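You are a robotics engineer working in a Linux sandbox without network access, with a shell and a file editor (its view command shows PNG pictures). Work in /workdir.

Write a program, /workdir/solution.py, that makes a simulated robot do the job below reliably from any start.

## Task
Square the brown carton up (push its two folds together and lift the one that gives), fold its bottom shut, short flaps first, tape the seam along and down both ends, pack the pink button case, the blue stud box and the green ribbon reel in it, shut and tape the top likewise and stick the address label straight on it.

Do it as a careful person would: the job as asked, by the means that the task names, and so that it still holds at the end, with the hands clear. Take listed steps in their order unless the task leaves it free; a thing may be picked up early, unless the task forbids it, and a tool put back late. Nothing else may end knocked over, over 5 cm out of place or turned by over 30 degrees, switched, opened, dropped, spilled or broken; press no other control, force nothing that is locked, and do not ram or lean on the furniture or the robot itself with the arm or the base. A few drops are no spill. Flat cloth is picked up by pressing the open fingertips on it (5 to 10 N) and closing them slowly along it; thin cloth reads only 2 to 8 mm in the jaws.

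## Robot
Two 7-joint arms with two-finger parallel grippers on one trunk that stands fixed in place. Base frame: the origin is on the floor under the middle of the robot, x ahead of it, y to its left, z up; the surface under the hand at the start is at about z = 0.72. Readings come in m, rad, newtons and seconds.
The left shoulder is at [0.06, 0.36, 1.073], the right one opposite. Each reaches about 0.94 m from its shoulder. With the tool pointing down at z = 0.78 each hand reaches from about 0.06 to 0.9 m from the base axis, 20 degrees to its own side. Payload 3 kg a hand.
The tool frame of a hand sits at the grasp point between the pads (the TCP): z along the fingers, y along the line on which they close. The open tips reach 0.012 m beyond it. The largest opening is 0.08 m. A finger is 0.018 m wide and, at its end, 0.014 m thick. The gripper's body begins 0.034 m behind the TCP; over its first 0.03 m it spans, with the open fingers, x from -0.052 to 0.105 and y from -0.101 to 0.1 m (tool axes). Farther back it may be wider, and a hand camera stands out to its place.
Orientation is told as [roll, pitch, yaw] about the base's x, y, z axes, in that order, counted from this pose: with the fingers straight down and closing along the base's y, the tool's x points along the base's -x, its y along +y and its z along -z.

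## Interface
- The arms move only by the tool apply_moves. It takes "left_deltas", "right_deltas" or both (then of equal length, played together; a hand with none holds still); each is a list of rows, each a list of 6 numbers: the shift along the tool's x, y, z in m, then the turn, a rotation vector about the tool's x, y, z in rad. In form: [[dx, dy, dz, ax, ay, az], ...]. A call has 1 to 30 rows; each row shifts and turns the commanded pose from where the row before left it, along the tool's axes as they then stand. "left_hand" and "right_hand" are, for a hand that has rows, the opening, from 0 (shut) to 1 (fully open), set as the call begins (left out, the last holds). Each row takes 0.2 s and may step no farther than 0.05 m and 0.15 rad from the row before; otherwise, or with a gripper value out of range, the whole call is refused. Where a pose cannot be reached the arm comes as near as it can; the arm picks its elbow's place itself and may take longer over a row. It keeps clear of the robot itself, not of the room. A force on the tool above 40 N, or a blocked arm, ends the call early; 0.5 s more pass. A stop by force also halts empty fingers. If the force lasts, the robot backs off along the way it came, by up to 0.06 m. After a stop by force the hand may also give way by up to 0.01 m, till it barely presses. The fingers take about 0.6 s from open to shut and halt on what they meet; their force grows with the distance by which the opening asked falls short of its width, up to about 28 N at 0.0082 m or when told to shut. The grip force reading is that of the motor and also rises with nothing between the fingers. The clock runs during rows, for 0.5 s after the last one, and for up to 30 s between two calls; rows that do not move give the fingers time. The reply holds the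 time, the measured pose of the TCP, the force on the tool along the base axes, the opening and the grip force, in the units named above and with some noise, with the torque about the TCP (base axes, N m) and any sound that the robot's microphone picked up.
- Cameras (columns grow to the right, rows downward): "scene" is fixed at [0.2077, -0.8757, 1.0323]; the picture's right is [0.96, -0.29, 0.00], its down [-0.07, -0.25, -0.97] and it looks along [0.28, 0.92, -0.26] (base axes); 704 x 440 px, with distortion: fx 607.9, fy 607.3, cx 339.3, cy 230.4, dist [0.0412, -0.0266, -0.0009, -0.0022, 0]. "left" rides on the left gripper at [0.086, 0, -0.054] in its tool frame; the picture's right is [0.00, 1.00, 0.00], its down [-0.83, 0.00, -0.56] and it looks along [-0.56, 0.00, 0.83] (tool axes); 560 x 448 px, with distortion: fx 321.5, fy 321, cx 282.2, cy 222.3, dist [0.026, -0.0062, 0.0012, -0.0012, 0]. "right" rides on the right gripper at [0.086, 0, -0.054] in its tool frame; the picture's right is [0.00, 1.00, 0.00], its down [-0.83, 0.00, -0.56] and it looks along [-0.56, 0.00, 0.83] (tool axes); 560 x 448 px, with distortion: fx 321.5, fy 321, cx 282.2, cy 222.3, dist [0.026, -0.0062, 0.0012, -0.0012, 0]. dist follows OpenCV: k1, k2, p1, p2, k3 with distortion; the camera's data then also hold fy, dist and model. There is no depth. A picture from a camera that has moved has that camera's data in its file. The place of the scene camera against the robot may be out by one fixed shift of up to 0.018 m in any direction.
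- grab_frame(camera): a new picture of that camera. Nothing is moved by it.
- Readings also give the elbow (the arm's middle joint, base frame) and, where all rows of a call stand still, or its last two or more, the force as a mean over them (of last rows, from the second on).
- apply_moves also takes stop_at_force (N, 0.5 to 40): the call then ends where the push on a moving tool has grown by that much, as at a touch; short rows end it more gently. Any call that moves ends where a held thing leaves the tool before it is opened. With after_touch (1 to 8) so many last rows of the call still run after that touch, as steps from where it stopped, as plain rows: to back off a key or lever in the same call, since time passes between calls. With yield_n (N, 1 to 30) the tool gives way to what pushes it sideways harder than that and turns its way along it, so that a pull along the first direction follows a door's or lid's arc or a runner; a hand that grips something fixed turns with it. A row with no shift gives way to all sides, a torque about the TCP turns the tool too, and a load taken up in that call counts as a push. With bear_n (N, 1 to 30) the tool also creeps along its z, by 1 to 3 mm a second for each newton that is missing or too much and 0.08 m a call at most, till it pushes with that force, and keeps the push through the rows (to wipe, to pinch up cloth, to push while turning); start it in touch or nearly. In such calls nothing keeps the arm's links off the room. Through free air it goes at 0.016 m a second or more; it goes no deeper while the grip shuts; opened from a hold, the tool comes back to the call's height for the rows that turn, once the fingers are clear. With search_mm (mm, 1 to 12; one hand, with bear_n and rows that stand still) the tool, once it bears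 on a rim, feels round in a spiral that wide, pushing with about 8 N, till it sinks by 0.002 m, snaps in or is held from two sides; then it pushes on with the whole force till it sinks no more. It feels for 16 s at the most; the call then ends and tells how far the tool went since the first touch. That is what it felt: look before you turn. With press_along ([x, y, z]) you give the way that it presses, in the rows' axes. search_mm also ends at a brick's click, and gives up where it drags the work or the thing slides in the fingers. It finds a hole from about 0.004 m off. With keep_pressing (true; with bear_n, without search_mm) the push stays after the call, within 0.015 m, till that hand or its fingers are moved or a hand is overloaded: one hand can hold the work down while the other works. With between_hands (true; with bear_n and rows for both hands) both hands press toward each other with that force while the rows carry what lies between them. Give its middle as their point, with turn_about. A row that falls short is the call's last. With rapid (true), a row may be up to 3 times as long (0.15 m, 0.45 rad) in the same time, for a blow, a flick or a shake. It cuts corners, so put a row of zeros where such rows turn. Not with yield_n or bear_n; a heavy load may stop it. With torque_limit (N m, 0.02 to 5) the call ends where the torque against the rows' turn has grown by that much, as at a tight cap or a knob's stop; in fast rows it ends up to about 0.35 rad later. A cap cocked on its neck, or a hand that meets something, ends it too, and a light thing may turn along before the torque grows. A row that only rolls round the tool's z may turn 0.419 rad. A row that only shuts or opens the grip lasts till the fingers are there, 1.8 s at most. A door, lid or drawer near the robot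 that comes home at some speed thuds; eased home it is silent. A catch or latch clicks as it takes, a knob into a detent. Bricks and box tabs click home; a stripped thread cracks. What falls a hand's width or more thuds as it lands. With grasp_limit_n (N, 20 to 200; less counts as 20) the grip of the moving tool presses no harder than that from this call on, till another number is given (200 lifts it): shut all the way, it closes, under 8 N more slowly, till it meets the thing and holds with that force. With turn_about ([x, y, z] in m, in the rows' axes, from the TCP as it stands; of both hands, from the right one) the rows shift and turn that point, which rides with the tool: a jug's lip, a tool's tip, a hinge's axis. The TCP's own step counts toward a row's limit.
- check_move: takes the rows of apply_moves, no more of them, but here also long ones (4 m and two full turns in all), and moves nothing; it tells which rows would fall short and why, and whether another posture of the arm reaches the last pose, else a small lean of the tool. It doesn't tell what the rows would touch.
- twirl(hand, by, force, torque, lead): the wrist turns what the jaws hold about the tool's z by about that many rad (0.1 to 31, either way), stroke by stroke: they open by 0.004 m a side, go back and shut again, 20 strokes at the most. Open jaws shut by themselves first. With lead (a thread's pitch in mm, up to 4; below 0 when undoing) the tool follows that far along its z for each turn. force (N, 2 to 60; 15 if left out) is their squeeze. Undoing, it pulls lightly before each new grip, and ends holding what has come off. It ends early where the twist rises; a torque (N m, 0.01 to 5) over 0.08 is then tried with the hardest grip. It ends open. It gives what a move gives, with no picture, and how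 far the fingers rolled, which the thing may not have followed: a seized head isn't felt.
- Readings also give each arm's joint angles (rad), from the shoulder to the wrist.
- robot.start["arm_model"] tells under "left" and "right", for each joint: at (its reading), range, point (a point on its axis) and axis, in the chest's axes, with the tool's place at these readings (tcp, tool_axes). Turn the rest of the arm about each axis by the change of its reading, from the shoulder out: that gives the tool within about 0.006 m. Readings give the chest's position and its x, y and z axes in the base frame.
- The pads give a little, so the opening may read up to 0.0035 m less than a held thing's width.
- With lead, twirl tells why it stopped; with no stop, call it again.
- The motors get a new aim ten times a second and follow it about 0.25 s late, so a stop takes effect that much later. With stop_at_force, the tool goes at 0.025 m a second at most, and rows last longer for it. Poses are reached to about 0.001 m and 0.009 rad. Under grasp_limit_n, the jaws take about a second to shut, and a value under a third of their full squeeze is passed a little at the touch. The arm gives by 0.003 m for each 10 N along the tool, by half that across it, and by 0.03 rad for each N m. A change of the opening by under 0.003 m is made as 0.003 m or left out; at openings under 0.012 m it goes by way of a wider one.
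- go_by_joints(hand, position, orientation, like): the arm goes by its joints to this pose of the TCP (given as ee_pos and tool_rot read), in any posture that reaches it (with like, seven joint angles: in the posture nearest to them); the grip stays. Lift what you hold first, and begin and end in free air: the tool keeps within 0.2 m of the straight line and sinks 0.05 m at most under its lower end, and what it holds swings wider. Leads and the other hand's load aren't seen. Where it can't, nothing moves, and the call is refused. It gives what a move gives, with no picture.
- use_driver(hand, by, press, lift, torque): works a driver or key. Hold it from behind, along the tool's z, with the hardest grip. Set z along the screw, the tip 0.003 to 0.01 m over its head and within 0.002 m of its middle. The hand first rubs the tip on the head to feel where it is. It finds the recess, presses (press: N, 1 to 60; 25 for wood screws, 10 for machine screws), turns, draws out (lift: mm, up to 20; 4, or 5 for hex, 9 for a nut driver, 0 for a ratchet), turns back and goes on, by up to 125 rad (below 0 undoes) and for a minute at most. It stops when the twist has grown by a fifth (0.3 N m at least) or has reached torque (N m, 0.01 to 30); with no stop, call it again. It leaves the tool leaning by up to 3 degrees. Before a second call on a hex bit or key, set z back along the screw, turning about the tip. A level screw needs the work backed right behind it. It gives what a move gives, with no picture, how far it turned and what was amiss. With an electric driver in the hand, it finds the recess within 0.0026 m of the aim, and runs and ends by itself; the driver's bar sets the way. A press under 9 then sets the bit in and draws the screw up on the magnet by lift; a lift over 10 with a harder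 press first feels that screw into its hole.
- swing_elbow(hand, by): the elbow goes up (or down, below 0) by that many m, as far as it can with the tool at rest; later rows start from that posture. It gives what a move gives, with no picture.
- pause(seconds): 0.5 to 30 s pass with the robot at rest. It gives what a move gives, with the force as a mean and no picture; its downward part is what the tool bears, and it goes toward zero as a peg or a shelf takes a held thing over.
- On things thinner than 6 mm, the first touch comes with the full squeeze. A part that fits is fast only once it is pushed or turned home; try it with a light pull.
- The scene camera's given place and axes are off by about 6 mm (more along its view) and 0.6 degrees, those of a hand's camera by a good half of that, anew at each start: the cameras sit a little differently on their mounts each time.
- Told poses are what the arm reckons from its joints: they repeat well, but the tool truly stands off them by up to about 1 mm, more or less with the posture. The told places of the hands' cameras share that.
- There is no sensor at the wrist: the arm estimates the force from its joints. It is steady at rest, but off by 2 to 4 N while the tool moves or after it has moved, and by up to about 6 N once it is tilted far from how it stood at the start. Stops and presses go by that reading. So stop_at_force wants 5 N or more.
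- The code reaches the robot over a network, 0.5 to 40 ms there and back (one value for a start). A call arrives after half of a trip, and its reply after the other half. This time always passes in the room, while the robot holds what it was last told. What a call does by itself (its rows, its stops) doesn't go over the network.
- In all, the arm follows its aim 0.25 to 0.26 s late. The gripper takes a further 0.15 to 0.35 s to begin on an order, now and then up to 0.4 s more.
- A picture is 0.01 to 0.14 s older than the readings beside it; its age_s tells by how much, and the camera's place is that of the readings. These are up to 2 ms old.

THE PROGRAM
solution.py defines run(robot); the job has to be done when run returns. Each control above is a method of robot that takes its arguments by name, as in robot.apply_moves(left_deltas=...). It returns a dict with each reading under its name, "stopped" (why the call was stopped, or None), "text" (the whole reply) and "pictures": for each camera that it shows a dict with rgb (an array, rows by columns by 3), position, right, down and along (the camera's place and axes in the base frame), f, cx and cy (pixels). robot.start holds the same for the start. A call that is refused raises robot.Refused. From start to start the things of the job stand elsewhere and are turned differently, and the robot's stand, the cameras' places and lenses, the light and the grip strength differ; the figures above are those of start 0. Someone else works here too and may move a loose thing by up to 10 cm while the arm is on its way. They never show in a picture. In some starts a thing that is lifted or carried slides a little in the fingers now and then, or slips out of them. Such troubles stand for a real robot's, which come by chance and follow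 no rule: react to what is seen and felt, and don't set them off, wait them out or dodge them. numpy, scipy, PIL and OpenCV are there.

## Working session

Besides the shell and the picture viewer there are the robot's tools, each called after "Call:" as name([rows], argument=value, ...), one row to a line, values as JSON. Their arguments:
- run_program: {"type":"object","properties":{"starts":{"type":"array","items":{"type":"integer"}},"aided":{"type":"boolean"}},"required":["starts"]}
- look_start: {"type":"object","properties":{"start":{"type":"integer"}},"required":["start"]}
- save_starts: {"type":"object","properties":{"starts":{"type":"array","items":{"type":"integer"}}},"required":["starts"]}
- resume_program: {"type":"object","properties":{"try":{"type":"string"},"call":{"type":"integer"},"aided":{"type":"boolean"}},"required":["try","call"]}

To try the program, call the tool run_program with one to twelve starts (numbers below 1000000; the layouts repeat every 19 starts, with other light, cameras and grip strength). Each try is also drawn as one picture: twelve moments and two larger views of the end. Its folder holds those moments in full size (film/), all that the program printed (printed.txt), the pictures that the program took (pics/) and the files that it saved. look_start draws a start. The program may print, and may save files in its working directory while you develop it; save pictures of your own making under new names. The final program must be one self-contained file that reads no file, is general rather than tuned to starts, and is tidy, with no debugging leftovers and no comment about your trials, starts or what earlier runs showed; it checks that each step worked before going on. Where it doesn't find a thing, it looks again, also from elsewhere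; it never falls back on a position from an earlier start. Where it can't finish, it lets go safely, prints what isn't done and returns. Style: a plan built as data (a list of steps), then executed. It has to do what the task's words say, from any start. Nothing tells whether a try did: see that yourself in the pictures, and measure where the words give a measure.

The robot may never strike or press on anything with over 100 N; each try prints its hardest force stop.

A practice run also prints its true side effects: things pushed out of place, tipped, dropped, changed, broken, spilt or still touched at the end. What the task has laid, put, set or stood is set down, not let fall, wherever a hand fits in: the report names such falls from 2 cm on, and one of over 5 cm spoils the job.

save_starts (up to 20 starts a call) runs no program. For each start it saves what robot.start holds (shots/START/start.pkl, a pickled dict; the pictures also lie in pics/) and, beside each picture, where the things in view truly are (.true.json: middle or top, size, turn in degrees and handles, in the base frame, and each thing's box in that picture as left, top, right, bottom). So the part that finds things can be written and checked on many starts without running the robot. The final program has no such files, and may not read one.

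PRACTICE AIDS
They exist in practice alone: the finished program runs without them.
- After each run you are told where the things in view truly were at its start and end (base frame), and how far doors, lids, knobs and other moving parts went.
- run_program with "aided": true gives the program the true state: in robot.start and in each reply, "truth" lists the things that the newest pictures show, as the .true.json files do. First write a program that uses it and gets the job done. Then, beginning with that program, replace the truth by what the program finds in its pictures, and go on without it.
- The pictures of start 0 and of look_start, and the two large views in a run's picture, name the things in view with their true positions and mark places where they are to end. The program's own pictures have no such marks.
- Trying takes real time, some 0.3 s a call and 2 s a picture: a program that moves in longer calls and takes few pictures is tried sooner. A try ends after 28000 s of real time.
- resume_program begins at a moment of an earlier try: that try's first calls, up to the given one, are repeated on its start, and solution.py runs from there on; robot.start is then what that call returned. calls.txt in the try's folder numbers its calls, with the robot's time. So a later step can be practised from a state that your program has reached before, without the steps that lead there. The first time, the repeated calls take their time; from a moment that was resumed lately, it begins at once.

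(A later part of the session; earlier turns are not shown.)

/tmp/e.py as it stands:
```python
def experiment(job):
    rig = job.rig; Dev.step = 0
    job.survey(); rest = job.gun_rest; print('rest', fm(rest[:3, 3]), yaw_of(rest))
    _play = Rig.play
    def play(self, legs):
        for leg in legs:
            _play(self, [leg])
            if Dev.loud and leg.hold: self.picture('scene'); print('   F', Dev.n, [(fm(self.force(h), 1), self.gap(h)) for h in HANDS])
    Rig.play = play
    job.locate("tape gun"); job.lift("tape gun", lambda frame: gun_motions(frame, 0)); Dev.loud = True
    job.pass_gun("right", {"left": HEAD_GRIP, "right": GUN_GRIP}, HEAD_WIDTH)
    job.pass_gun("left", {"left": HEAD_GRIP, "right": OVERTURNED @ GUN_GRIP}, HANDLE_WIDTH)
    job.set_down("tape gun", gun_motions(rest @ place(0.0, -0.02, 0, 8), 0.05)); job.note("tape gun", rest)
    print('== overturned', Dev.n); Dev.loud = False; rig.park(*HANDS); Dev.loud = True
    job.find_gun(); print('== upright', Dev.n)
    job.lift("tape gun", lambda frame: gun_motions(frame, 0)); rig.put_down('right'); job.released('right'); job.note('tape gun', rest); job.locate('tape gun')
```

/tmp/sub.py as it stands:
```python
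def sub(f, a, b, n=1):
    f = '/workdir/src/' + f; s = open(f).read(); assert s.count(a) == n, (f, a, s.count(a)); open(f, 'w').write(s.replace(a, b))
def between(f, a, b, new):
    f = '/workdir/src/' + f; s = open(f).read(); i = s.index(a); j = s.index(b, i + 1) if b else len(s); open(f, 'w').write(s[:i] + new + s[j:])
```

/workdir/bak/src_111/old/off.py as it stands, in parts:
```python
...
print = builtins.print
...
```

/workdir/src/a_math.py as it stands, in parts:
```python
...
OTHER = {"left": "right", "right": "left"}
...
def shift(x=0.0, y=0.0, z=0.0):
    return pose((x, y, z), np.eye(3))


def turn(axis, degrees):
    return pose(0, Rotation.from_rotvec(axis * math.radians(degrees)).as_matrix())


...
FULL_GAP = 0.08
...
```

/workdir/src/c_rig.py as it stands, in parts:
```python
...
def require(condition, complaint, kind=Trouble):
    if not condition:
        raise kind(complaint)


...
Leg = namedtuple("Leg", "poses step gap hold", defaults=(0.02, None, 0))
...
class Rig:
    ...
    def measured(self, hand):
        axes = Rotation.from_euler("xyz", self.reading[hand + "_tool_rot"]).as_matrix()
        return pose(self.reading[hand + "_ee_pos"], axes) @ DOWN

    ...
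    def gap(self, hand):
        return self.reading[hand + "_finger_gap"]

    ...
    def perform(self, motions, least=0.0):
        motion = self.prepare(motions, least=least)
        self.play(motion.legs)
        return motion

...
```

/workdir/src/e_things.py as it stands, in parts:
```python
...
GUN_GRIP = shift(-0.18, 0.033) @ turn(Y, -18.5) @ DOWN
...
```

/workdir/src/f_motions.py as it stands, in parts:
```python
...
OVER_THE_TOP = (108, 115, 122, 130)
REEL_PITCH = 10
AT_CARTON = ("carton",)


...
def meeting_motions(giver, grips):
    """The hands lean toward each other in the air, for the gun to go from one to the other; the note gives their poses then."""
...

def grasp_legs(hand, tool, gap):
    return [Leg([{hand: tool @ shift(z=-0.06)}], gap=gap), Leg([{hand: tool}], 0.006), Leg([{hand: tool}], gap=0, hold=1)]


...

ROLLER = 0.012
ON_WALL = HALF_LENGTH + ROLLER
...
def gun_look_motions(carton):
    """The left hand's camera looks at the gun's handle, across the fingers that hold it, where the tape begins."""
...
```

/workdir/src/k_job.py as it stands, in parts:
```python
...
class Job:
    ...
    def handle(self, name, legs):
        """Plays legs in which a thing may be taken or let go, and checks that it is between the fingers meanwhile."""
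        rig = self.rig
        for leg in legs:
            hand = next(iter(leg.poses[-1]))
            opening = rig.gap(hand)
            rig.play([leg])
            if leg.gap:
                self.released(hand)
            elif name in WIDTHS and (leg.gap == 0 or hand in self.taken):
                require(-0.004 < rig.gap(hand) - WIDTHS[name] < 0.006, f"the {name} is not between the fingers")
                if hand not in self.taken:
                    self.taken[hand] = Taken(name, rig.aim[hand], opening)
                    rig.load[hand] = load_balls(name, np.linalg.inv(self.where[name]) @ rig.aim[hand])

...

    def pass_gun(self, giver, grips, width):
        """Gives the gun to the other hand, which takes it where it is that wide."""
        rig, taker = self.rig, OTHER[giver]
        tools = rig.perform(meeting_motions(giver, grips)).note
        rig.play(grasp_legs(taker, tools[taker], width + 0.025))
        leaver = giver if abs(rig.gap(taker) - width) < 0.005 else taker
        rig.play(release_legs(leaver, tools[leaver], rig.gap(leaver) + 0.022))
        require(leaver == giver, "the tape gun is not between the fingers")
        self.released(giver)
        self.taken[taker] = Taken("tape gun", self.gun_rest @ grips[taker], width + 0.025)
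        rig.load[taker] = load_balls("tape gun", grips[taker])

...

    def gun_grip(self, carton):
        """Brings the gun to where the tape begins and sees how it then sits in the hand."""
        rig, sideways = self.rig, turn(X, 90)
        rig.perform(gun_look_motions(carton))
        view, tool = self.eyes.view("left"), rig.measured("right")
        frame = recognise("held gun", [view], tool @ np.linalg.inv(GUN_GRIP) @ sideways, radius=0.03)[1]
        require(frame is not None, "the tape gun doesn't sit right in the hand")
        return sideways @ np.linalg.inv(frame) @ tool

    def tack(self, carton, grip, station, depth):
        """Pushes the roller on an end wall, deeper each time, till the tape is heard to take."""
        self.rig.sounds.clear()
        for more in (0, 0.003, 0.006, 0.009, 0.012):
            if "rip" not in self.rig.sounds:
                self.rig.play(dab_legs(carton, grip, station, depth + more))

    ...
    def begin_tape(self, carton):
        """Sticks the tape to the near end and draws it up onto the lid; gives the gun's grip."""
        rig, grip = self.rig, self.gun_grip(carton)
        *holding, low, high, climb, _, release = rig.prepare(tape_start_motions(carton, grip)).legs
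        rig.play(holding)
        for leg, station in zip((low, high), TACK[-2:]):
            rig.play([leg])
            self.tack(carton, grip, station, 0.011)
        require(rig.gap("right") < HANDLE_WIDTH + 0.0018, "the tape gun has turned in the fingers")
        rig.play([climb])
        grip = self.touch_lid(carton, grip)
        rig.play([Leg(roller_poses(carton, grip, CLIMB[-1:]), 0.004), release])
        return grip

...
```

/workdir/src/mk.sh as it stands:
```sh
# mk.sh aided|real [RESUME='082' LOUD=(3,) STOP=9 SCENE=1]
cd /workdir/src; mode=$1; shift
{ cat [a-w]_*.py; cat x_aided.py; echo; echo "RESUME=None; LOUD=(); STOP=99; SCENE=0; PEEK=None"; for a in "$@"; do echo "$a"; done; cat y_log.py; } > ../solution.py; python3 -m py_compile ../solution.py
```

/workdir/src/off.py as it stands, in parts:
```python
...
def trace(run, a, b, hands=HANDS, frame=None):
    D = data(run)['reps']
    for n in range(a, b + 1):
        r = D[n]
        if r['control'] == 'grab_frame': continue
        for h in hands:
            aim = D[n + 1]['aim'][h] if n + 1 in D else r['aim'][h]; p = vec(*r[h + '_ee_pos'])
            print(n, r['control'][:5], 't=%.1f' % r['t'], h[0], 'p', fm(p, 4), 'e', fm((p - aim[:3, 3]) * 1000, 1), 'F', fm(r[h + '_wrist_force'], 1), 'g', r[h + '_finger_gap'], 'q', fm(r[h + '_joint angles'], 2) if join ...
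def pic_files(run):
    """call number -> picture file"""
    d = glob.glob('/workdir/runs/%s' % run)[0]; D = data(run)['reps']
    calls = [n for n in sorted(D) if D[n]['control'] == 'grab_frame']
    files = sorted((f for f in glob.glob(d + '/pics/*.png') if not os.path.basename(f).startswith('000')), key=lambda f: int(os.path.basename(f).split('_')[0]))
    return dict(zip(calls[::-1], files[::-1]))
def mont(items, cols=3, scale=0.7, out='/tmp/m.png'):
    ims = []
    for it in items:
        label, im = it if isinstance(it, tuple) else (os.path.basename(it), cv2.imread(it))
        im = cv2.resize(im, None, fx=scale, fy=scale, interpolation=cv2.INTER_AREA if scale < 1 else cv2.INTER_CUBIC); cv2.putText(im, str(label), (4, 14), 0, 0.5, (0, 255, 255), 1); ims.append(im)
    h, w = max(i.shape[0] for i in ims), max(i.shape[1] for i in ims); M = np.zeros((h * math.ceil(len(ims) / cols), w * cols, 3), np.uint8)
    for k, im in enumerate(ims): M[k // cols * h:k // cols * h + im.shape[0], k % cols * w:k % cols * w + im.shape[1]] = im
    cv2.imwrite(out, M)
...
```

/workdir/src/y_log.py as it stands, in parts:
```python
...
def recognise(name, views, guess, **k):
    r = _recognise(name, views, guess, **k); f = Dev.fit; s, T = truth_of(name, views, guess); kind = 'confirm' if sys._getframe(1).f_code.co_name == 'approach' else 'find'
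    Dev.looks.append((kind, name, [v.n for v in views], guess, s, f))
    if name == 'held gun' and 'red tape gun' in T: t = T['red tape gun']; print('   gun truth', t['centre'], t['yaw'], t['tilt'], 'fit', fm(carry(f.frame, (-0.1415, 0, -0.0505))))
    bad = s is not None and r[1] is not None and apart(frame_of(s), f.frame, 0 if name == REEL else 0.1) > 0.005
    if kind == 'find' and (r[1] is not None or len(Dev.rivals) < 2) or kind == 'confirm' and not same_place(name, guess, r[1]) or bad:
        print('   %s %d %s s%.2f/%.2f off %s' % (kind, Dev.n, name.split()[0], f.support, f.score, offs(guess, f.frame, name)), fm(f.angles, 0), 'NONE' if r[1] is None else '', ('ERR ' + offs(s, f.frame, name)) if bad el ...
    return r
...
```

Call:
run_program(starts=[74,55,58])

```text
start 74: the program ran to its end; ended at 212 s after 123 calls; force stops 0; side effects: tape gun is still touched; picture: runs/112_start74/film.png
truly, at the start (base frame, m): brown carton middle [0.365, -0.133, 0.722], turned -75.0 degrees; pink button case middle [0.304, 0.114, 0.735], turned 92.0 degrees; brown carton inside top [0.325, -0.145, 0.793], turned -75.0 degrees; blue stud box middle [0.42, 0.055, 0.736], turned 4.0 degrees; green ribbon reel middle [0.578, -0.126, 0.734], turned -79.0 degrees; address label middle [0.602, 0.091, 0.795], turned -70.0 degrees; brown carton back top flap middle [0.483, -0.246, 0.731], turned to 0.0 degrees (shut 90.0, open 0.0); brown carton back wall middle [0.402, -0.268, 0.731], turned to 178.0 degrees (shut 90.0, open 0.0); red tape gun middle [0.435, -0.452, 0.749], turned 11.0 degrees; leaflet middle [0.743, -0.21, 0.853], turned -90.0 degrees; label feeder middle [0.626, 0.1, 0.757], turned -70.0 degrees; brown carton back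 bottom flap middle [0.321, -0.291, 0.731], turned to 0.0 degrees (shut 90.0, open 0.0); brown carton front top flap middle [0.446, -0.111, 0.722], turned to 0.0 degrees (shut 90.0, open 0.0); brown carton left top flap middle [0.433, -0.078, 0.728], turned to 0.0 degrees (shut 90.0, open 0.0); brown carton left wall middle [0.356, -0.1, 0.728], turned to 2.0 degrees (shut 90.0, open 0.0); brown carton front bottom flap middle [0.284, -0.156, 0.722], turned to 0.0 degrees (shut 90.0, open 0.0)
truly, at the end (base frame, m): brown carton middle [0.365, -0.133, 0.722], turned -75.0 degrees; pink button case middle [0.304, 0.114, 0.735], turned 92.0 degrees; brown carton inside top [0.325, -0.145, 0.793], turned -75.0 degrees; blue stud box middle [0.42, 0.055, 0.736], turned 4.0 degrees; green ribbon reel middle [0.578, -0.126, 0.734], turned -79.0 degrees; address label middle [0.602, 0.091, 0.795], turned -70.0 degrees; red tape gun middle [0.438, -0.199, 1.097], turned 15.0 degrees; brown carton back wall middle [0.402, -0.268, 0.731], turned to 178.0 degrees (shut 90.0, open 0.0); brown carton back top flap middle [0.483, -0.246, 0.731], turned to 0.0 degrees (shut 90.0, open 0.0); brown carton back bottom flap middle [0.321, -0.291, 0.731], turned to 0.0 degrees (shut 90.0, open 0.0); brown carton left wall middle [0.356, -0.1, 0.728], turned to 2.0 degrees (shut 90.0, open 0.0); brown carton front top flap middle [0.446, -0.111, 0.722], turned to 0.0 degrees (shut 90.0, open 0.0); brown carton left top flap middle [0.433, -0.078, 0.728], turned to 0.0 degrees (shut 90.0, open 0.0); brown carton front bottom flap middle [0.284, -0.156, 0.722], turned to 0.0 degrees (shut 90.0, open 0.0); brown carton left bottom flap middle [0.279, -0.121, 0.728], turned to 0.0 degrees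 (shut 90.0, open 0.0)
truly, parts that move: brown carton back top flap turns from 90 (shut) to 0 (open) degrees: 0 at the start, 0 to 0 on the way, 0 at the end; brown carton back wall turns from 90 (shut) to 0 (open) degrees: 178 at the start, 178 to 178 on the way, 178 at the end; brown carton back bottom flap turns from 90 (shut) to 0 (open) degrees: 0 at the start, 0 to 0 on the way, 0 at the end; brown carton front top flap turns from 90 (shut) to 0 (open) degrees: 0 at the start, 0 to 0 on the way, 0 at the end; brown carton left top flap turns from 90 (shut) to 0 (open) degrees: 0 at the start, 0 to 0 on the way, 0 at the end; brown carton left wall turns from 90 (shut) to 0 (open) degrees: 2 at the start, 2 to 2 on the way, 2 at the end; brown carton front bottom flap turns from 90 (shut) to 0 (open) degrees: 0 at the start, 0 to 0 on the way, 0 at the end; brown carton left bottom flap turns from 90 (shut) to 0 (open) degrees: 0 at the start, 0 to 0 on the way, 0 at the end
Traceback (most recent call last):
  File "solution.py", line 2472, in run
    if 'experiment' in globals(): experiment(job)
                                  ~~~~~~~~~~^^^^^
  File "solution.py", line 2334, in experiment
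    job.find_gun(); print('== upright', Dev.n)
    ~~~~~~~~~~~~^^
  File "solution.py", line 2072, in find_gun
    self.pass_gun("right", {"left": HEAD_GRIP, "right": OVERTURNED @ GUN_GRIP}, HEAD_WIDTH)
    ~~~~~~~~~~~~~^^^^^^^^^^^^^^^^^^^^^^^^^^^^^^^^^^^^^^^^^^^^^^^^^^^^^^^^^^^^^^^^^^^^^^^^^^
  File "solution.py", line 2058, in pass_gun
    require(leaver == giver, "the tape gun is not between the fingers")
    ~~~~~~~^^^^^^^^^^^^^^^^^^^^^^^^^^^^^^^^^^^^^^^^^^^^^^^^^^^^^^^^^^^^
  File "solution.py", line 299, in require
    raise kind(complaint)
<run_path>.Trouble: the tape gun is not between the fingers

start 55: the program ran to its end; ended at 311 s after 178 calls; force stops 0; side effects: none; picture: runs/112_start55/film.png
truly, at the start (base frame, m): pink button case middle [0.304, 0.114, 0.735], turned 92.0 degrees; brown carton inside top [0.325, -0.145, 0.793], turned -75.0 degrees; blue stud box middle [0.42, 0.055, 0.736], turned 4.0 degrees; green ribbon reel middle [0.578, -0.127, 0.734], turned -79.0 degrees; address label middle [0.602, 0.091, 0.795], turned -70.0 degrees; label feeder middle [0.626, 0.1, 0.757], turned -70.0 degrees; brown carton back top flap middle [0.483, -0.246, 0.731], turned to 0.0 degrees (shut 90.0, open 0.0); brown carton back wall middle [0.402, -0.268, 0.731], turned to 178.0 degrees (shut 90.0, open 0.0); brown carton right top flap middle [0.489, -0.281, 0.724], turned to -0.0 degrees (shut 90.0, open 0.0); brown carton right wall middle [0.412, -0.303, 0.724], turned to 2.0 degrees (shut 90.0, open 0.0); brown carton back bottom flap middle [0.321, -0.291, 0.731], turned to 0.0 degrees (shut 90.0, open 0.0); red tape gun middle [0.435, -0.452, 0.749], turned 11.0 degrees; brown carton right bottom flap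 middle [0.334, -0.323, 0.724], turned to -0.0 degrees (shut 90.0, open 0.0); brown carton front top flap middle [0.446, -0.111, 0.722], turned to 0.0 degrees (shut 90.0, open 0.0); leaflet middle [0.743, -0.21, 0.853], turned -90.0 degrees; brown carton left top flap middle [0.433, -0.078, 0.728], turned to 0.0 degrees (shut 90.0, open 0.0)
truly, at the end (base frame, m): pink button case middle [0.304, 0.114, 0.735], turned 92.0 degrees; brown carton inside top [0.325, -0.145, 0.793], turned -75.0 degrees; blue stud box middle [0.42, 0.055, 0.736], turned 4.0 degrees; green ribbon reel middle [0.578, -0.127, 0.734], turned -79.0 degrees; address label middle [0.602, 0.091, 0.795], turned -70.0 degrees; red tape gun middle [0.435, -0.452, 0.749], turned 12.0 degrees; red thread cone middle [0.582, -0.618, 0.774], turned -90.0 degrees; blue thread cone middle [0.502, -0.66, 0.774], turned -90.0 degrees; brown carton right wall middle [0.412, -0.303, 0.724], turned to 2.0 degrees (shut 90.0, open 0.0); rubber pad middle [0.412, -0.622, 0.724], turned -90.0 degrees; brown carton right bottom flap middle [0.334, -0.323, 0.724], turned to -0.0 degrees (shut 90.0, open 0.0); brown carton right top flap middle [0.489, -0.281, 0.724], turned to -0.0 degrees (shut 90.0, open 0.0); brown carton back wall middle [0.402, -0.268, 0.731], turned to 178.0 degrees (shut 90.0, open 0.0); brown carton back bottom flap middle [0.321, -0.291, 0.731], turned to 0.0 degrees (shut 90.0, open 0.0); brown carton back top flap middle [0.483, -0.246, 0.731], turned to 0.0 degrees (shut 90.0, open 0.0); yellow thread cone middle [0.582, -0.703, 0.774], turned -90.0 degrees
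truly, parts that move: brown carton back top flap turns from 90 (shut) to 0 (open) degrees: 0 at the start, 0 to 0 on the way, 0 at the end; brown carton back wall turns from 90 (shut) to 0 (open) degrees: 178 at the start, 178 to 178 on the way, 178 at the end; brown carton right top flap turns from 90 (shut) to 0 (open) degrees: -0 at the start, -0 to -0 on the way, -0 at the end; brown carton right wall turns from 90 (shut) to 0 (open) degrees: 2 at the start, 2 to 2 on the way, 2 at the end; brown carton back bottom flap turns from 90 (shut) to 0 (open) degrees: 0 at the start, 0 to 0 on the way, 0 at the end; brown carton right bottom flap turns from 90 (shut) to 0 (open) degrees: -0 at the start, -0 to -0 on the way, -0 at the end; brown carton front top flap turns from 90 (shut) to 0 (open) degrees: 0 at the start, 0 to 0 on the way, 0 at the end; brown carton left top flap turns from 90 (shut) to 0 (open) degrees: 0 at the start, 0 to 0 on the way, 0 at the end

start 58: the program ran to its end; ended at 302 s after 175 calls; force stops 0; side effects: none; picture: runs/112_start58/film.png
truly, at the start (base frame, m): brown carton middle [0.431, -0.106, 0.722], turned -76.0 degrees; pink button case middle [0.371, 0.165, 0.735], turned 65.0 degrees; brown carton inside top [0.39, -0.116, 0.793], turned -76.0 degrees; blue stud box middle [0.483, 0.107, 0.736], turned 115.0 degrees; green ribbon reel middle [0.608, -0.098, 0.734], turned -102.0 degrees; address label middle [0.631, 0.156, 0.795], turned -110.0 degrees; brown carton back wall middle [0.465, -0.242, 0.731], turned to 178.0 degrees (shut 90.0, open 0.0); brown carton back top flap middle [0.546, -0.221, 0.731], turned to 0.0 degrees (shut 90.0, open 0.0); label feeder middle [0.656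, 0.147, 0.757], turned -110.0 degrees; brown carton back bottom flap middle [0.384, -0.262, 0.731], turned to 0.0 degrees (shut 90.0, open 0.0); red tape gun middle [0.504, -0.43, 0.749], turned 3.0 degrees; brown carton front top flap middle [0.512, -0.086, 0.722], turned to 0.0 degrees (shut 90.0, open 0.0); brown carton left wall middle [0.422, -0.072, 0.728], turned to 2.0 degrees (shut 90.0, open 0.0); brown carton front bottom flap middle [0.35, -0.126, 0.722], turned to 0.0 degrees (shut 90.0, open 0.0); brown carton left top flap middle [0.5, -0.053, 0.728], turned to 0.0 degrees (shut 90.0, open 0.0); brown carton left bottom flap middle [0.345, -0.091, 0.728], turned to 0.0 degrees (shut 90.0, open 0.0)
truly, at the end (base frame, m): brown carton middle [0.431, -0.106, 0.722], turned -76.0 degrees; pink button case middle [0.371, 0.165, 0.735], turned 65.0 degrees; brown carton inside top [0.39, -0.116, 0.793], turned -76.0 degrees; blue stud box middle [0.483, 0.107, 0.736], turned 115.0 degrees; green ribbon reel middle [0.608, -0.098, 0.734], turned -102.0 degrees; address label middle [0.631, 0.156, 0.795], turned -110.0 degrees; red tape gun middle [0.512, -0.432, 0.749], turned 3.0 degrees; red thread cone middle [0.632, -0.568, 0.774], turned -90.0 degrees; blue thread cone middle [0.552, -0.61, 0.774], turned -90.0 degrees; rubber pad middle [0.462, -0.572, 0.724], turned -90.0 degrees; brown carton right wall middle [0.473, -0.276, 0.724], turned to 2.0 degrees (shut 90.0, open 0.0); brown carton right top flap middle [0.551, -0.256, 0.724], turned to -0.0 degrees (shut 90.0, open 0.0); brown carton right bottom flap middle [0.396, -0.295, 0.724], turned to -0.0 degrees (shut 90.0, open 0.0); yellow thread cone middle [0.632, -0.653, 0.774], turned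 -90.0 degrees; brown carton back wall middle [0.465, -0.242, 0.731], turned to 178.0 degrees (shut 90.0, open 0.0); brown carton back top flap middle [0.546, -0.221, 0.731], turned to 0.0 degrees (shut 90.0, open 0.0)
truly, parts that move: brown carton back wall turns from 90 (shut) to 0 (open) degrees: 178 at the start, 178 to 178 on the way, 178 at the end; brown carton back top flap turns from 90 (shut) to 0 (open) degrees: 0 at the start, 0 to 0 on the way, 0 at the end; brown carton back bottom flap turns from 90 (shut) to 0 (open) degrees: 0 at the start, 0 to 0 on the way, 0 at the end; brown carton front top flap turns from 90 (shut) to 0 (open) degrees: 0 at the start, 0 to 0 on the way, 0 at the end; brown carton left wall turns from 90 (shut) to 0 (open) degrees: 2 at the start, 2 to 2 on the way, 2 at the end; brown carton front bottom flap turns from 90 (shut) to 0 (open) degrees: 0 at the start, 0 to 0 on the way, 0 at the end; brown carton left top flap turns from 90 (shut) to 0 (open) degrees: 0 at the start, 0 to 0 on the way, 0 at the end; brown carton left bottom flap turns from 90 (shut) to 0 (open) degrees: 0 at the start, 0 to 0 on the way, 0 at the end
```

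```bash
cd /workdir/src; for s in 74 55 58; do echo "-- $s"; grep -v "^   \[" ../runs/112_start$s/log.txt | grep -v "^  File\|^    " | cut -c1-150; done; cat > /tmp/a.py <<'E'
exec(open('/workdir/src/off.py').read())
ims = []
for run in ('112_start74', '112_start55'):
    P = pic_files(run); ims += [(n, cv2.imread(f)[:330, 80:640]) for n, f in sorted(P.items()) if 'scene' in f]
mont(ims[:20], cols=5, scale=0.58)
E
python3 /tmp/a.py
```

```text
-- 74
rest 0.584 -0.474 0.749 11.78367911098244
   find 40 tape s0.47/0.30 off -1 -2 -0.7   
   room 52 34
   F 58 [('-0.4 -0.7 -0.1', 0.0539), ('-0.5 -1.6 -5.1', 0.022)]
   F 61 [('-0.8 -0.5 -0.1', 0.0539), ('-0.5 -1.4 -1.1', 0.0441)]
   REFUSED 66 go_by_joints: it found no way there; nothing moved left -0.09 0.69 1.23 1.76 2.31 -0.07 1.61
   room 68 41
   F 74 [('0.2 -5.5 -4.1', 0.0539), ('1.8 1.2 1.5', 0.022)]
   F 77 [('0.6 -2.5 -0.8', 0.0759), ('0.9 -0.4 0.4', 0.022)]
   room 85 35
   F 91 [('-0.2 0.4 -0.5', 0.0759), ('3.2 -0.6 1.5', 0.05)]
== overturned 92
   room 95 139
   find 97 overturned s0.34/0.48 off 15 14 -8.4   
   room 99 36
   F 106 [('-0.8 1.4 0.0', 0.0759), ('0.7 -0.8 1.3', 0.022)]
   room 112 26
   F 118 [('4.9 4.8 0.5', 0.0), ('-3.0 -9.4 -5.0', 0.0294)]
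   F 121 [('2.7 2.9 3.4', 0.022), ('-2.1 -7.1 -7.9', 0.029)]
Traceback (most recent call last):
<run_path>.Trouble: the tape gun is not between the fingers

== end @122 t=212 (436s) cpu 113 {'go_by_joints': 140, 'apply_moves': 117, 'grab_frame': 28, 'pause': 22}
-- 55
rest 0.585 -0.473 0.749 11.83636166483105
   find 40 tape s0.46/0.29 off -1 -1 -0.7   
   REFUSED 51 go_by_joints: it found no way there; nothing moved right -1.23 0.42 1.42 2.07 0.33 1.24 -3.18
   room 52 34
   F 58 [('1.2 0.1 -2.0', 0.054), ('-0.2 0.1 -5.2', 0.0218)]
   F 61 [('2.0 1.6 -2.3', 0.054), ('-1.0 1.0 -0.7', 0.0438)]
   REFUSED 67 go_by_joints: it found no way there; nothing moved left -0.09 0.69 1.23 1.76 2.31 -0.07 1.61
   room 69 41
   F 75 [('3.9 -0.6 -5.9', 0.054), ('1.7 3.3 1.7', 0.0218)]
   F 78 [('2.1 1.7 -2.0', 0.076), ('1.4 -0.6 1.7', 0.0218)]
   room 86 36
   F 92 [('0.4 0.3 -1.9', 0.076), ('2.8 0.0 0.4', 0.0498)]
== overturned 93
   room 96 139
   find 98 overturned s0.39/0.59 off 17 14 -8.2   
   room 100 38
   F 107 [('0.7 0.5 -0.2', 0.076), ('2.1 1.7 -1.7', 0.0218)]
   room 113 26
   F 119 [('1.8 2.2 -1.2', 0.0548), ('1.0 1.0 -2.3', 0.0218)]
   F 122 [('2.6 0.5 -0.9', 0.0548), ('2.8 2.1 1.0', 0.0438)]
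   room 130 54
   F 136 [('-1.8 5.4 -2.0', 0.0542), ('3.5 -3.5 0.5', 0.0218)]
   F 139 [('1.6 -1.1 -3.1', 0.0762), ('1.6 1.8 1.6', 0.0218)]
   room 144 17
   F 150 [('0.2 1.0 -1.6', 0.0762), ('1.8 1.4 1.5', 0.0498)]
   room 152 132
   find 154 tape s0.45/0.29 off 2 0 -0.0   
== upright 154
   room 160 47
   F 167 [('0.6 0.8 -0.8', 0.0762), ('1.9 1.1 1.4', 0.0218)]
   F 172 [('2.4 1.0 0.4', 0.0762), ('0.9 1.5 2.6', 0.0796)]
   room 174 130
   find 176 tape s0.45/0.28 off 1 0 -0.1   
== end @176 t=311 (588s) cpu 118 {'go_by_joints': 194, 'apply_moves': 191, 'grab_frame': 33, 'pause': 33}
-- 58
rest 0.648 -0.473 0.749 3.3984527644342104
   find 39 tape s0.47/0.30 off -1 -1 -0.9   
   room 53 34
   F 59 [('0.6 0.9 0.3', 0.0541), ('-0.4 -2.4 0.0', 0.0219)]
   F 62 [('0.7 0.2 -1.3', 0.0541), ('-0.9 -2.5 3.6', 0.0439)]
   REFUSED 67 go_by_joints: it found no way there; nothing moved left -0.09 0.69 1.23 1.76 2.31 -0.07 1.61
   room 71 38
   F 77 [('1.4 -0.4 -5.6', 0.0541), ('0.7 -1.1 2.2', 0.0219)]
   F 80 [('2.9 -0.7 -1.9', 0.0759), ('0.6 -0.7 3.6', 0.0219)]
   room 85 9
   F 91 [('-0.8 0.5 1.2', 0.0759), ('0.1 -0.4 2.3', 0.0499)]
== overturned 92
   room 95 140
   find 97 overturned s0.36/0.53 off 15 15 -8.3   
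   room 99 15
   F 106 [('-1.2 0.7 -0.4', 0.0759), ('0.3 -0.3 3.8', 0.0219)]
   room 111 26
   F 117 [('1.0 2.1 -0.8', 0.055), ('2.6 -0.3 0.9', 0.0219)]
   F 120 [('1.0 0.7 -0.6', 0.055), ('2.0 -0.2 3.8', 0.0439)]
   room 129 54
   F 135 [('-3.8 1.2 0.3', 0.0538), ('5.1 -4.6 3.9', 0.0219)]
   F 138 [('2.1 -0.4 -0.4', 0.0759), ('-0.8 -2.2 4.1', 0.0219)]
   room 145 28
   F 151 [('0.4 0.9 -0.2', 0.0759), ('1.3 0.1 4.5', 0.0499)]
   room 153 152
   find 155 tape s0.48/0.30 off 9 -2 -0.4   
== upright 155
   room 157 48
   F 164 [('-0.5 1.0 0.2', 0.0759), ('1.8 -0.5 3.4', 0.0219)]
   F 169 [('-1.6 1.2 0.0', 0.0759), ('1.7 -1.0 2.7', 0.08)]
   room 172 150
   find 174 tape s0.48/0.30 off 7 -5 -1.1   
== end @174 t=302 (510s) cpu 43 {'go_by_joints': 207, 'apply_moves': 182, 'grab_frame': 33, 'pause': 30}
```

View /tmp/m.png

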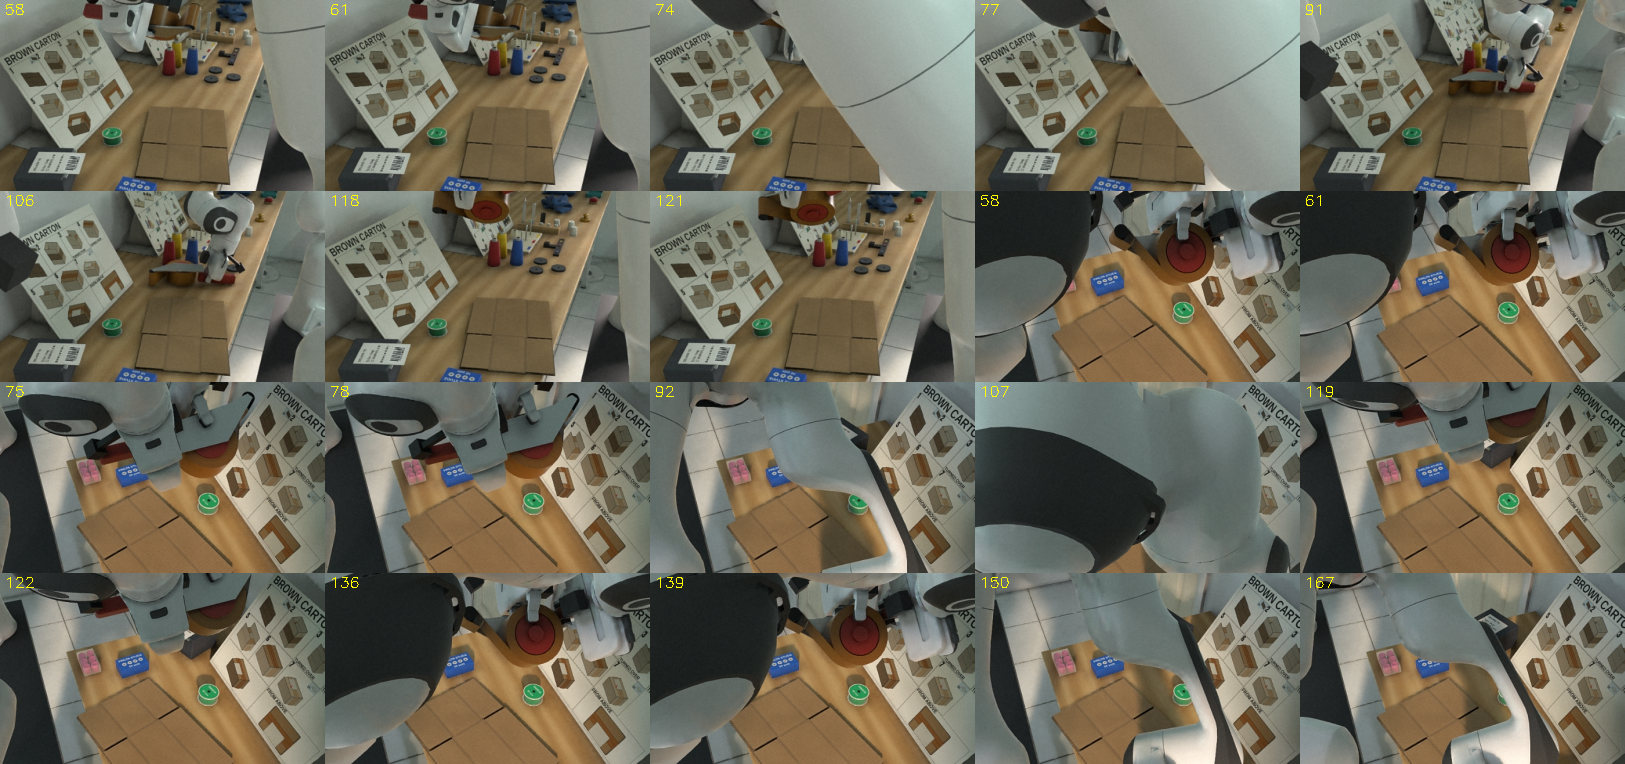

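```bash
cd /workdir/src; sed -n '/== overturned/,$p' ../runs/112_start74/log.txt | grep "^   \[\|F " | cut -c1-150; sed -n '/== overturned/,/F 122/p' ../runs/112_start55/log.txt | grep "^   \[\|F " | cut -c1-150; cat > /tmp/a.py <<'E'
exec(open('/workdir/src/off.py').read())
trace('112_start74', 104, 117, ('right',))
P = pic_files('112_start74'); Q = pic_files('112_start55')
ims = [(n, cv2.imread(P[n])[:220, 200:560]) for n in (58, 106, 118, 121)] + [(101, cv2.imread(P[101])), (102, cv2.imread(Q[102]))] if 101 in P else []
print(sorted(P)[-8:], sorted(Q)[12:22]); ims = [(n, cv2.imread(P[n])[:220, 200:560]) for n in (58, 106, 118, 121)]
mont(ims, cols=2, scale=2)
E
python3 /tmp/a.py
```

```text
   [96] r p=0.450 -0.460 0.989 e=0.3 -0.2 -0.3 F=0.5 -0.4 0.0 g=0.0801
   [100] r p=0.401 -0.522 0.830 e=0.2 0.7 0.5 F=1.0 -1.1 1.2 g=0.05
   [102] r p=0.401 -0.522 0.769 e=0.3 0.6 0.3 F=1.6 -0.5 0.4 g=0.05
   [103] r p=0.401 -0.522 0.749 e=0.5 0.4 -0.1 F=1.7 -0.9 1.6 g=0.05
   [104] r p=0.400 -0.522 0.749 e=0.1 0.2 0.0 F=0.5 -1.0 1.6 g=0.022
   F 106 [('-0.8 1.4 0.0', 0.0759), ('0.7 -0.8 1.3', 0.022)]
   [107] r p=0.399 -0.522 0.949 e=-0.9 0.3 -0.2 F=0.9 -1.6 -4.3 g=0.022
   [113] l p=0.460 -0.133 1.196 e=0.1 -0.3 -0.4 F=0.2 -1.9 -1.9 g=0.0759
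   [113] r p=0.389 -0.202 1.135 e=-0.2 0.2 0.0 F=1.5 -0.7 -2.6 g=0.022
   [114] l p=0.466 -0.156 1.177 e=-0.6 -0.5 -0.2 F=-0.3 -1.4 0.1 g=0.0791
   [115] l p=0.481 -0.197 1.143 e=0.6 2.6 2.8 F=-1.4 5.1 5.6 g=0.0791
   [116] l p=0.484 -0.196 1.140 e=3.8 3.9 0.3 F=4.8 4.8 0.4 g=0.0
   F 118 [('4.9 4.8 0.5', 0.0), ('-3.0 -9.4 -5.0', 0.0294)]
   [119] l p=0.483 -0.197 1.142 e=2.6 2.6 2.3 F=2.8 2.8 3.5 g=0.022
   F 121 [('2.7 2.9 3.4', 0.022), ('-2.1 -7.1 -7.9', 0.029)]
   [122] l p=0.461 -0.133 1.196 e=0.7 -0.1 -0.2 F=-0.8 -2.6 0.3 g=0.022
   [97] r p=0.451 -0.458 0.990 e=0.2 -0.4 0.2 F=0.0 -1.4 -1.8 g=0.08
   [101] r p=0.402 -0.519 0.829 e=0.8 0.2 -0.1 F=2.2 -0.4 2.7 g=0.0498
   [103] r p=0.402 -0.519 0.769 e=0.8 0.4 0.2 F=2.7 0.2 2.7 g=0.0498
   [104] r p=0.402 -0.519 0.749 e=0.4 0.1 -0.2 F=1.9 1.9 -0.8 g=0.0498
   [105] r p=0.402 -0.520 0.749 e=0.5 -0.2 0.0 F=2.5 1.7 -1.7 g=0.0218
   F 107 [('0.7 0.5 -0.2', 0.076), ('2.1 1.7 -1.7', 0.0218)]
   [108] r p=0.401 -0.520 0.949 e=-0.5 -0.3 0.0 F=1.0 0.1 -2.7 g=0.0218
   [114] l p=0.460 -0.133 1.196 e=0.3 -0.2 -0.2 F=1.9 1.7 -1.5 g=0.076
   [114] r p=0.389 -0.202 1.135 e=-0.1 0.8 -0.4 F=1.1 1.5 -2.7 g=0.0218
   [115] l p=0.466 -0.155 1.177 e=-0.4 0.0 -0.2 F=2.8 1.9 -1.4 g=0.0788
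   [116] l p=0.480 -0.200 1.140 e=-0.3 0.2 -0.4 F=2.1 1.6 -1.5 g=0.0788
   [117] l p=0.480 -0.200 1.140 e=0.1 -0.0 -0.2 F=2.4 1.3 -1.2 g=0.0548
   F 119 [('1.8 2.2 -1.2', 0.0548), ('1.0 1.0 -2.3', 0.0218)]
   [120] r p=0.390 -0.203 1.136 e=0.5 -0.1 0.4 F=2.7 2.2 1.0 g=0.0438
   F 122 [('2.6 0.5 -0.9', 0.0548), ('2.8 2.1 1.0', 0.0438)]
104 apply t=185.8 r p 0.4004 -0.5223 0.7490 e 0.1 0.2 0.0 F 0.5 -1.0 1.6 g 0.022 q 
105 pause t=187.4 r p 0.4005 -0.5223 0.7490 e 0.2 0.2 0.0 F 0.7 -0.8 1.3 g 0.022 q 
107 apply t=189.9 r p 0.3994 -0.5222 0.9488 e -0.9 0.3 -0.2 F 0.9 -1.6 -4.3 g 0.022 q 
108 go_by t=192.2 r p 0.3995 -0.5223 0.9488 e -0.8 0.2 -0.2 F 1.4 -1.4 -3.8 g 0.022 q 
109 go_by t=194.2 r p 0.3996 -0.5222 0.9488 e -0.7 0.3 -0.2 F 1.7 -1.7 -3.9 g 0.022 q 
110 go_by t=196.2 r p 0.3995 -0.5222 0.9488 e -0.8 0.3 -0.2 F 1.6 -1.4 -4.1 g 0.022 q 
111 go_by t=197.6 r p 0.4467 -0.3761 1.0403 e 0.3 0.3 -0.0 F 1.5 -1.9 -3.6 g 0.022 q 
112 go_by t=199.1 r p 0.4139 -0.1999 1.1352 e 0.1 -0.3 -0.1 F 1.9 -1.4 -2.5 g 0.022 q 
113 apply t=200.4 r p 0.3888 -0.2023 1.1353 e -0.2 0.2 0.0 F 1.5 -0.7 -2.6 g 0.022 q 
114 apply t=201.4 r p 0.3889 -0.2023 1.1353 e -0.1 0.2 0.0 F 1.2 -1.2 -3.2 g 0.022 q 
115 apply t=203.9 r p 0.3895 -0.2050 1.1325 e 0.5 -2.5 -2.8 F 2.0 -8.1 -9.4 g 0.0287 q 
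116 apply t=205.4 r p 0.3884 -0.2055 1.1346 e -0.6 -3.0 -0.7 F -3.2 -9.7 -5.0 g 0.0294 q 
117 pause t=207.0 r p 0.3884 -0.2055 1.1346 e -0.6 -3.0 -0.7 F -3.0 -9.4 -5.0 g 0.0294 q 
[74, 77, 91, 97, 101, 106, 118, 121] [61, 75, 78, 92, 98, 102, 107, 119, 122, 136]
```

View /tmp/m.png

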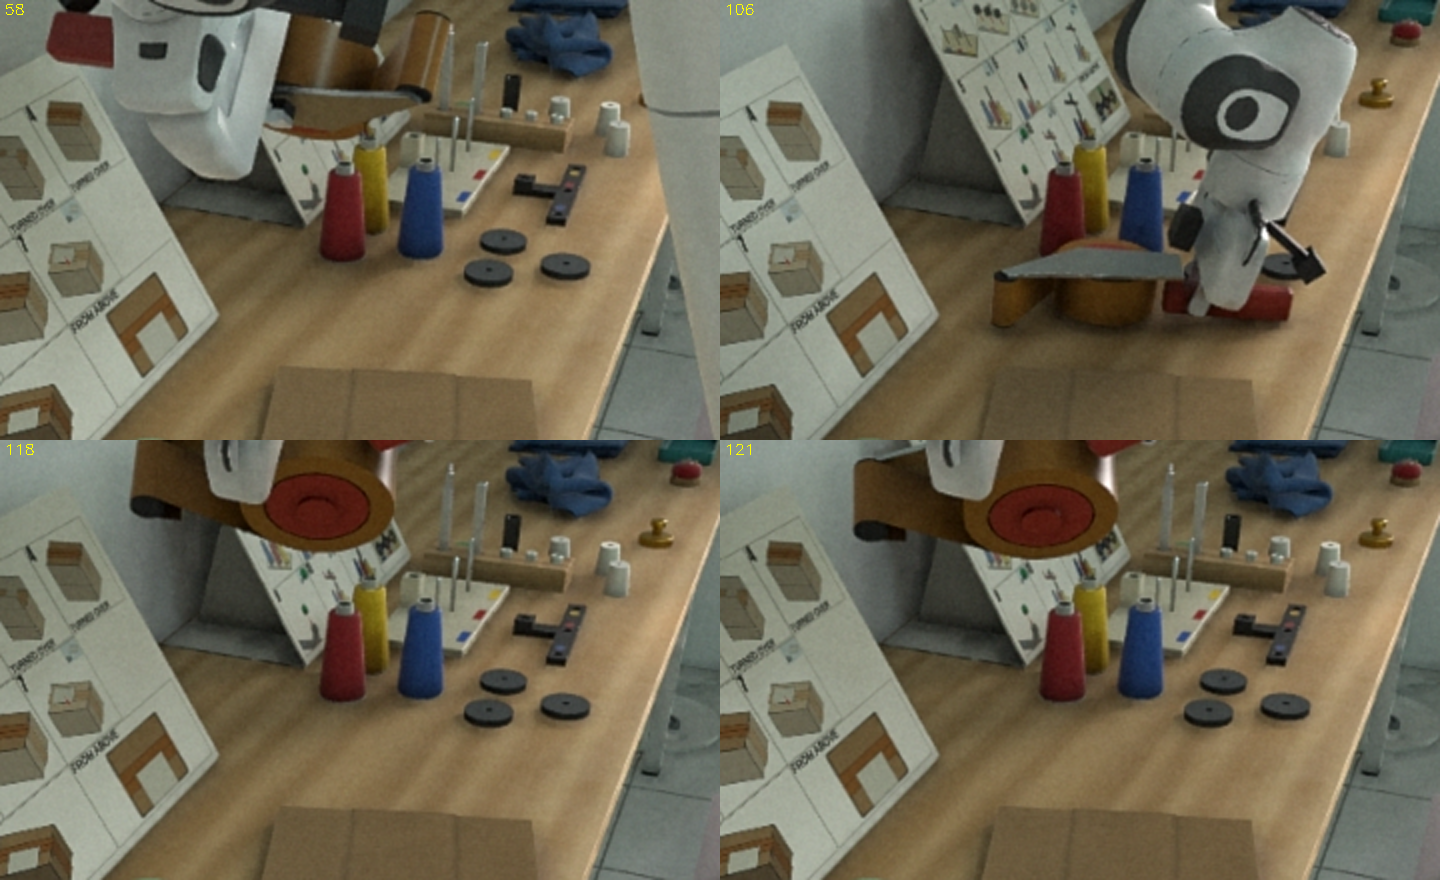

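```bash
cd /workdir/src; cat > /tmp/ed.py <<'E'
exec(open('/tmp/sub.py').read())
between('k_job.py', '''    def gun_grip(self, carton):''', '''    def tack(''', '')
sub('k_job.py', '''    def pass_gun(self, giver, grips, width):
        """Gives the gun to the other hand, which takes it where it is that wide."""
        rig, taker = self.rig, OTHER[giver]
        tools = rig.perform(meeting_motions(giver, grips)).note
''', '''    def seen_grip(self, expected):
        """How the gun sits in the right hand, as the left hand's camera sees it across the fingers."""
        view, tool, sideways = self.eyes.view("left"), self.rig.measured("right"), turn(X, 90)
        frame = recognise("held gun", [view], tool @ np.linalg.inv(expected) @ sideways, radius=0.03)[1]
        require(frame is not None, "the tape gun doesn't sit right in the hand")
        return sideways @ np.linalg.inv(frame) @ tool

    def pass_gun(self, giver, grips, width):
        """Gives the gun to the other hand, which takes it where it is that wide."""
        rig, taker = self.rig, OTHER[giver]
        tools = rig.perform(meeting_motions(giver, grips)).note
        if giver == "right":
            tools[taker] = tools[giver] @ np.linalg.inv(self.seen_grip(grips[giver])) @ grips[taker]
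''')
sub('k_job.py', '''        rig, grip = self.rig, self.gun_grip(carton)
''', '''        rig = self.rig
        rig.perform(gun_look_motions(carton))
        grip = self.seen_grip(GUN_GRIP)
''')
sub('k_job.py', '''release_legs(leaver, tools[leaver], rig.gap(leaver) + 0.022))''', '''release_legs(leaver, tools[leaver], max(rig.gap(leaver), width) + 0.022 if leaver == taker else rig.gap(leaver) + 0.022))''')
sub('k_job.py', '''max(rig.gap(leaver), width) + 0.022 if leaver == taker else rig.gap(leaver) + 0.022))''', '''OPENINGS[leaver]))''')
sub('k_job.py', '''grasp_legs(taker, tools[taker], width + 0.025)''', '''grasp_legs(taker, tools[taker])''')
sub('k_job.py', '''release_legs(leaver, tools[leaver], OPENINGS[leaver])''', '''release_legs(leaver, tools[leaver])''')
sub('k_job.py', '''self.gun_rest @ grips[taker], width + 0.025)''', '''self.gun_rest @ grips[taker], PASSING_GAPS[taker])''')
between('f_motions.py', '''def grasp_legs(''', '''ROLLER = 0.012''', '''def grasp_legs(hand, tool):
    return [Leg([{hand: tool @ shift(z=-0.06)}], gap=PASSING_GAPS[hand]), Leg([{hand: tool}], 0.006), Leg([{hand: tool}], gap=0, hold=1)]


def release_legs(hand, tool):
    return [Leg([{hand: tool}], gap=PASSING_GAPS[hand], hold=1), Leg([{hand: tool @ shift(z=-0.09)}], 0.01)]


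''')
sub('f_motions.py', '''REEL_PITCH = 10
''', '''REEL_PITCH = 10
PASSING_GAPS = {"left": FULL_GAP, "right": 0.046}
''')
sub('y_log.py', '''    if name == 'held gun' and 'red tape gun' in T''', '''    if 0 and name == 'held gun' and 'red tape gun' in T''')
E
python3 /tmp/ed.py; sed -i "s/if Dev.loud and leg.hold: self.picture('scene'); print/if Dev.loud and leg.hold: print/" /tmp/e.py; bash mk.sh real "$(cat /tmp/e.py)"
```

```text
(no output)
```

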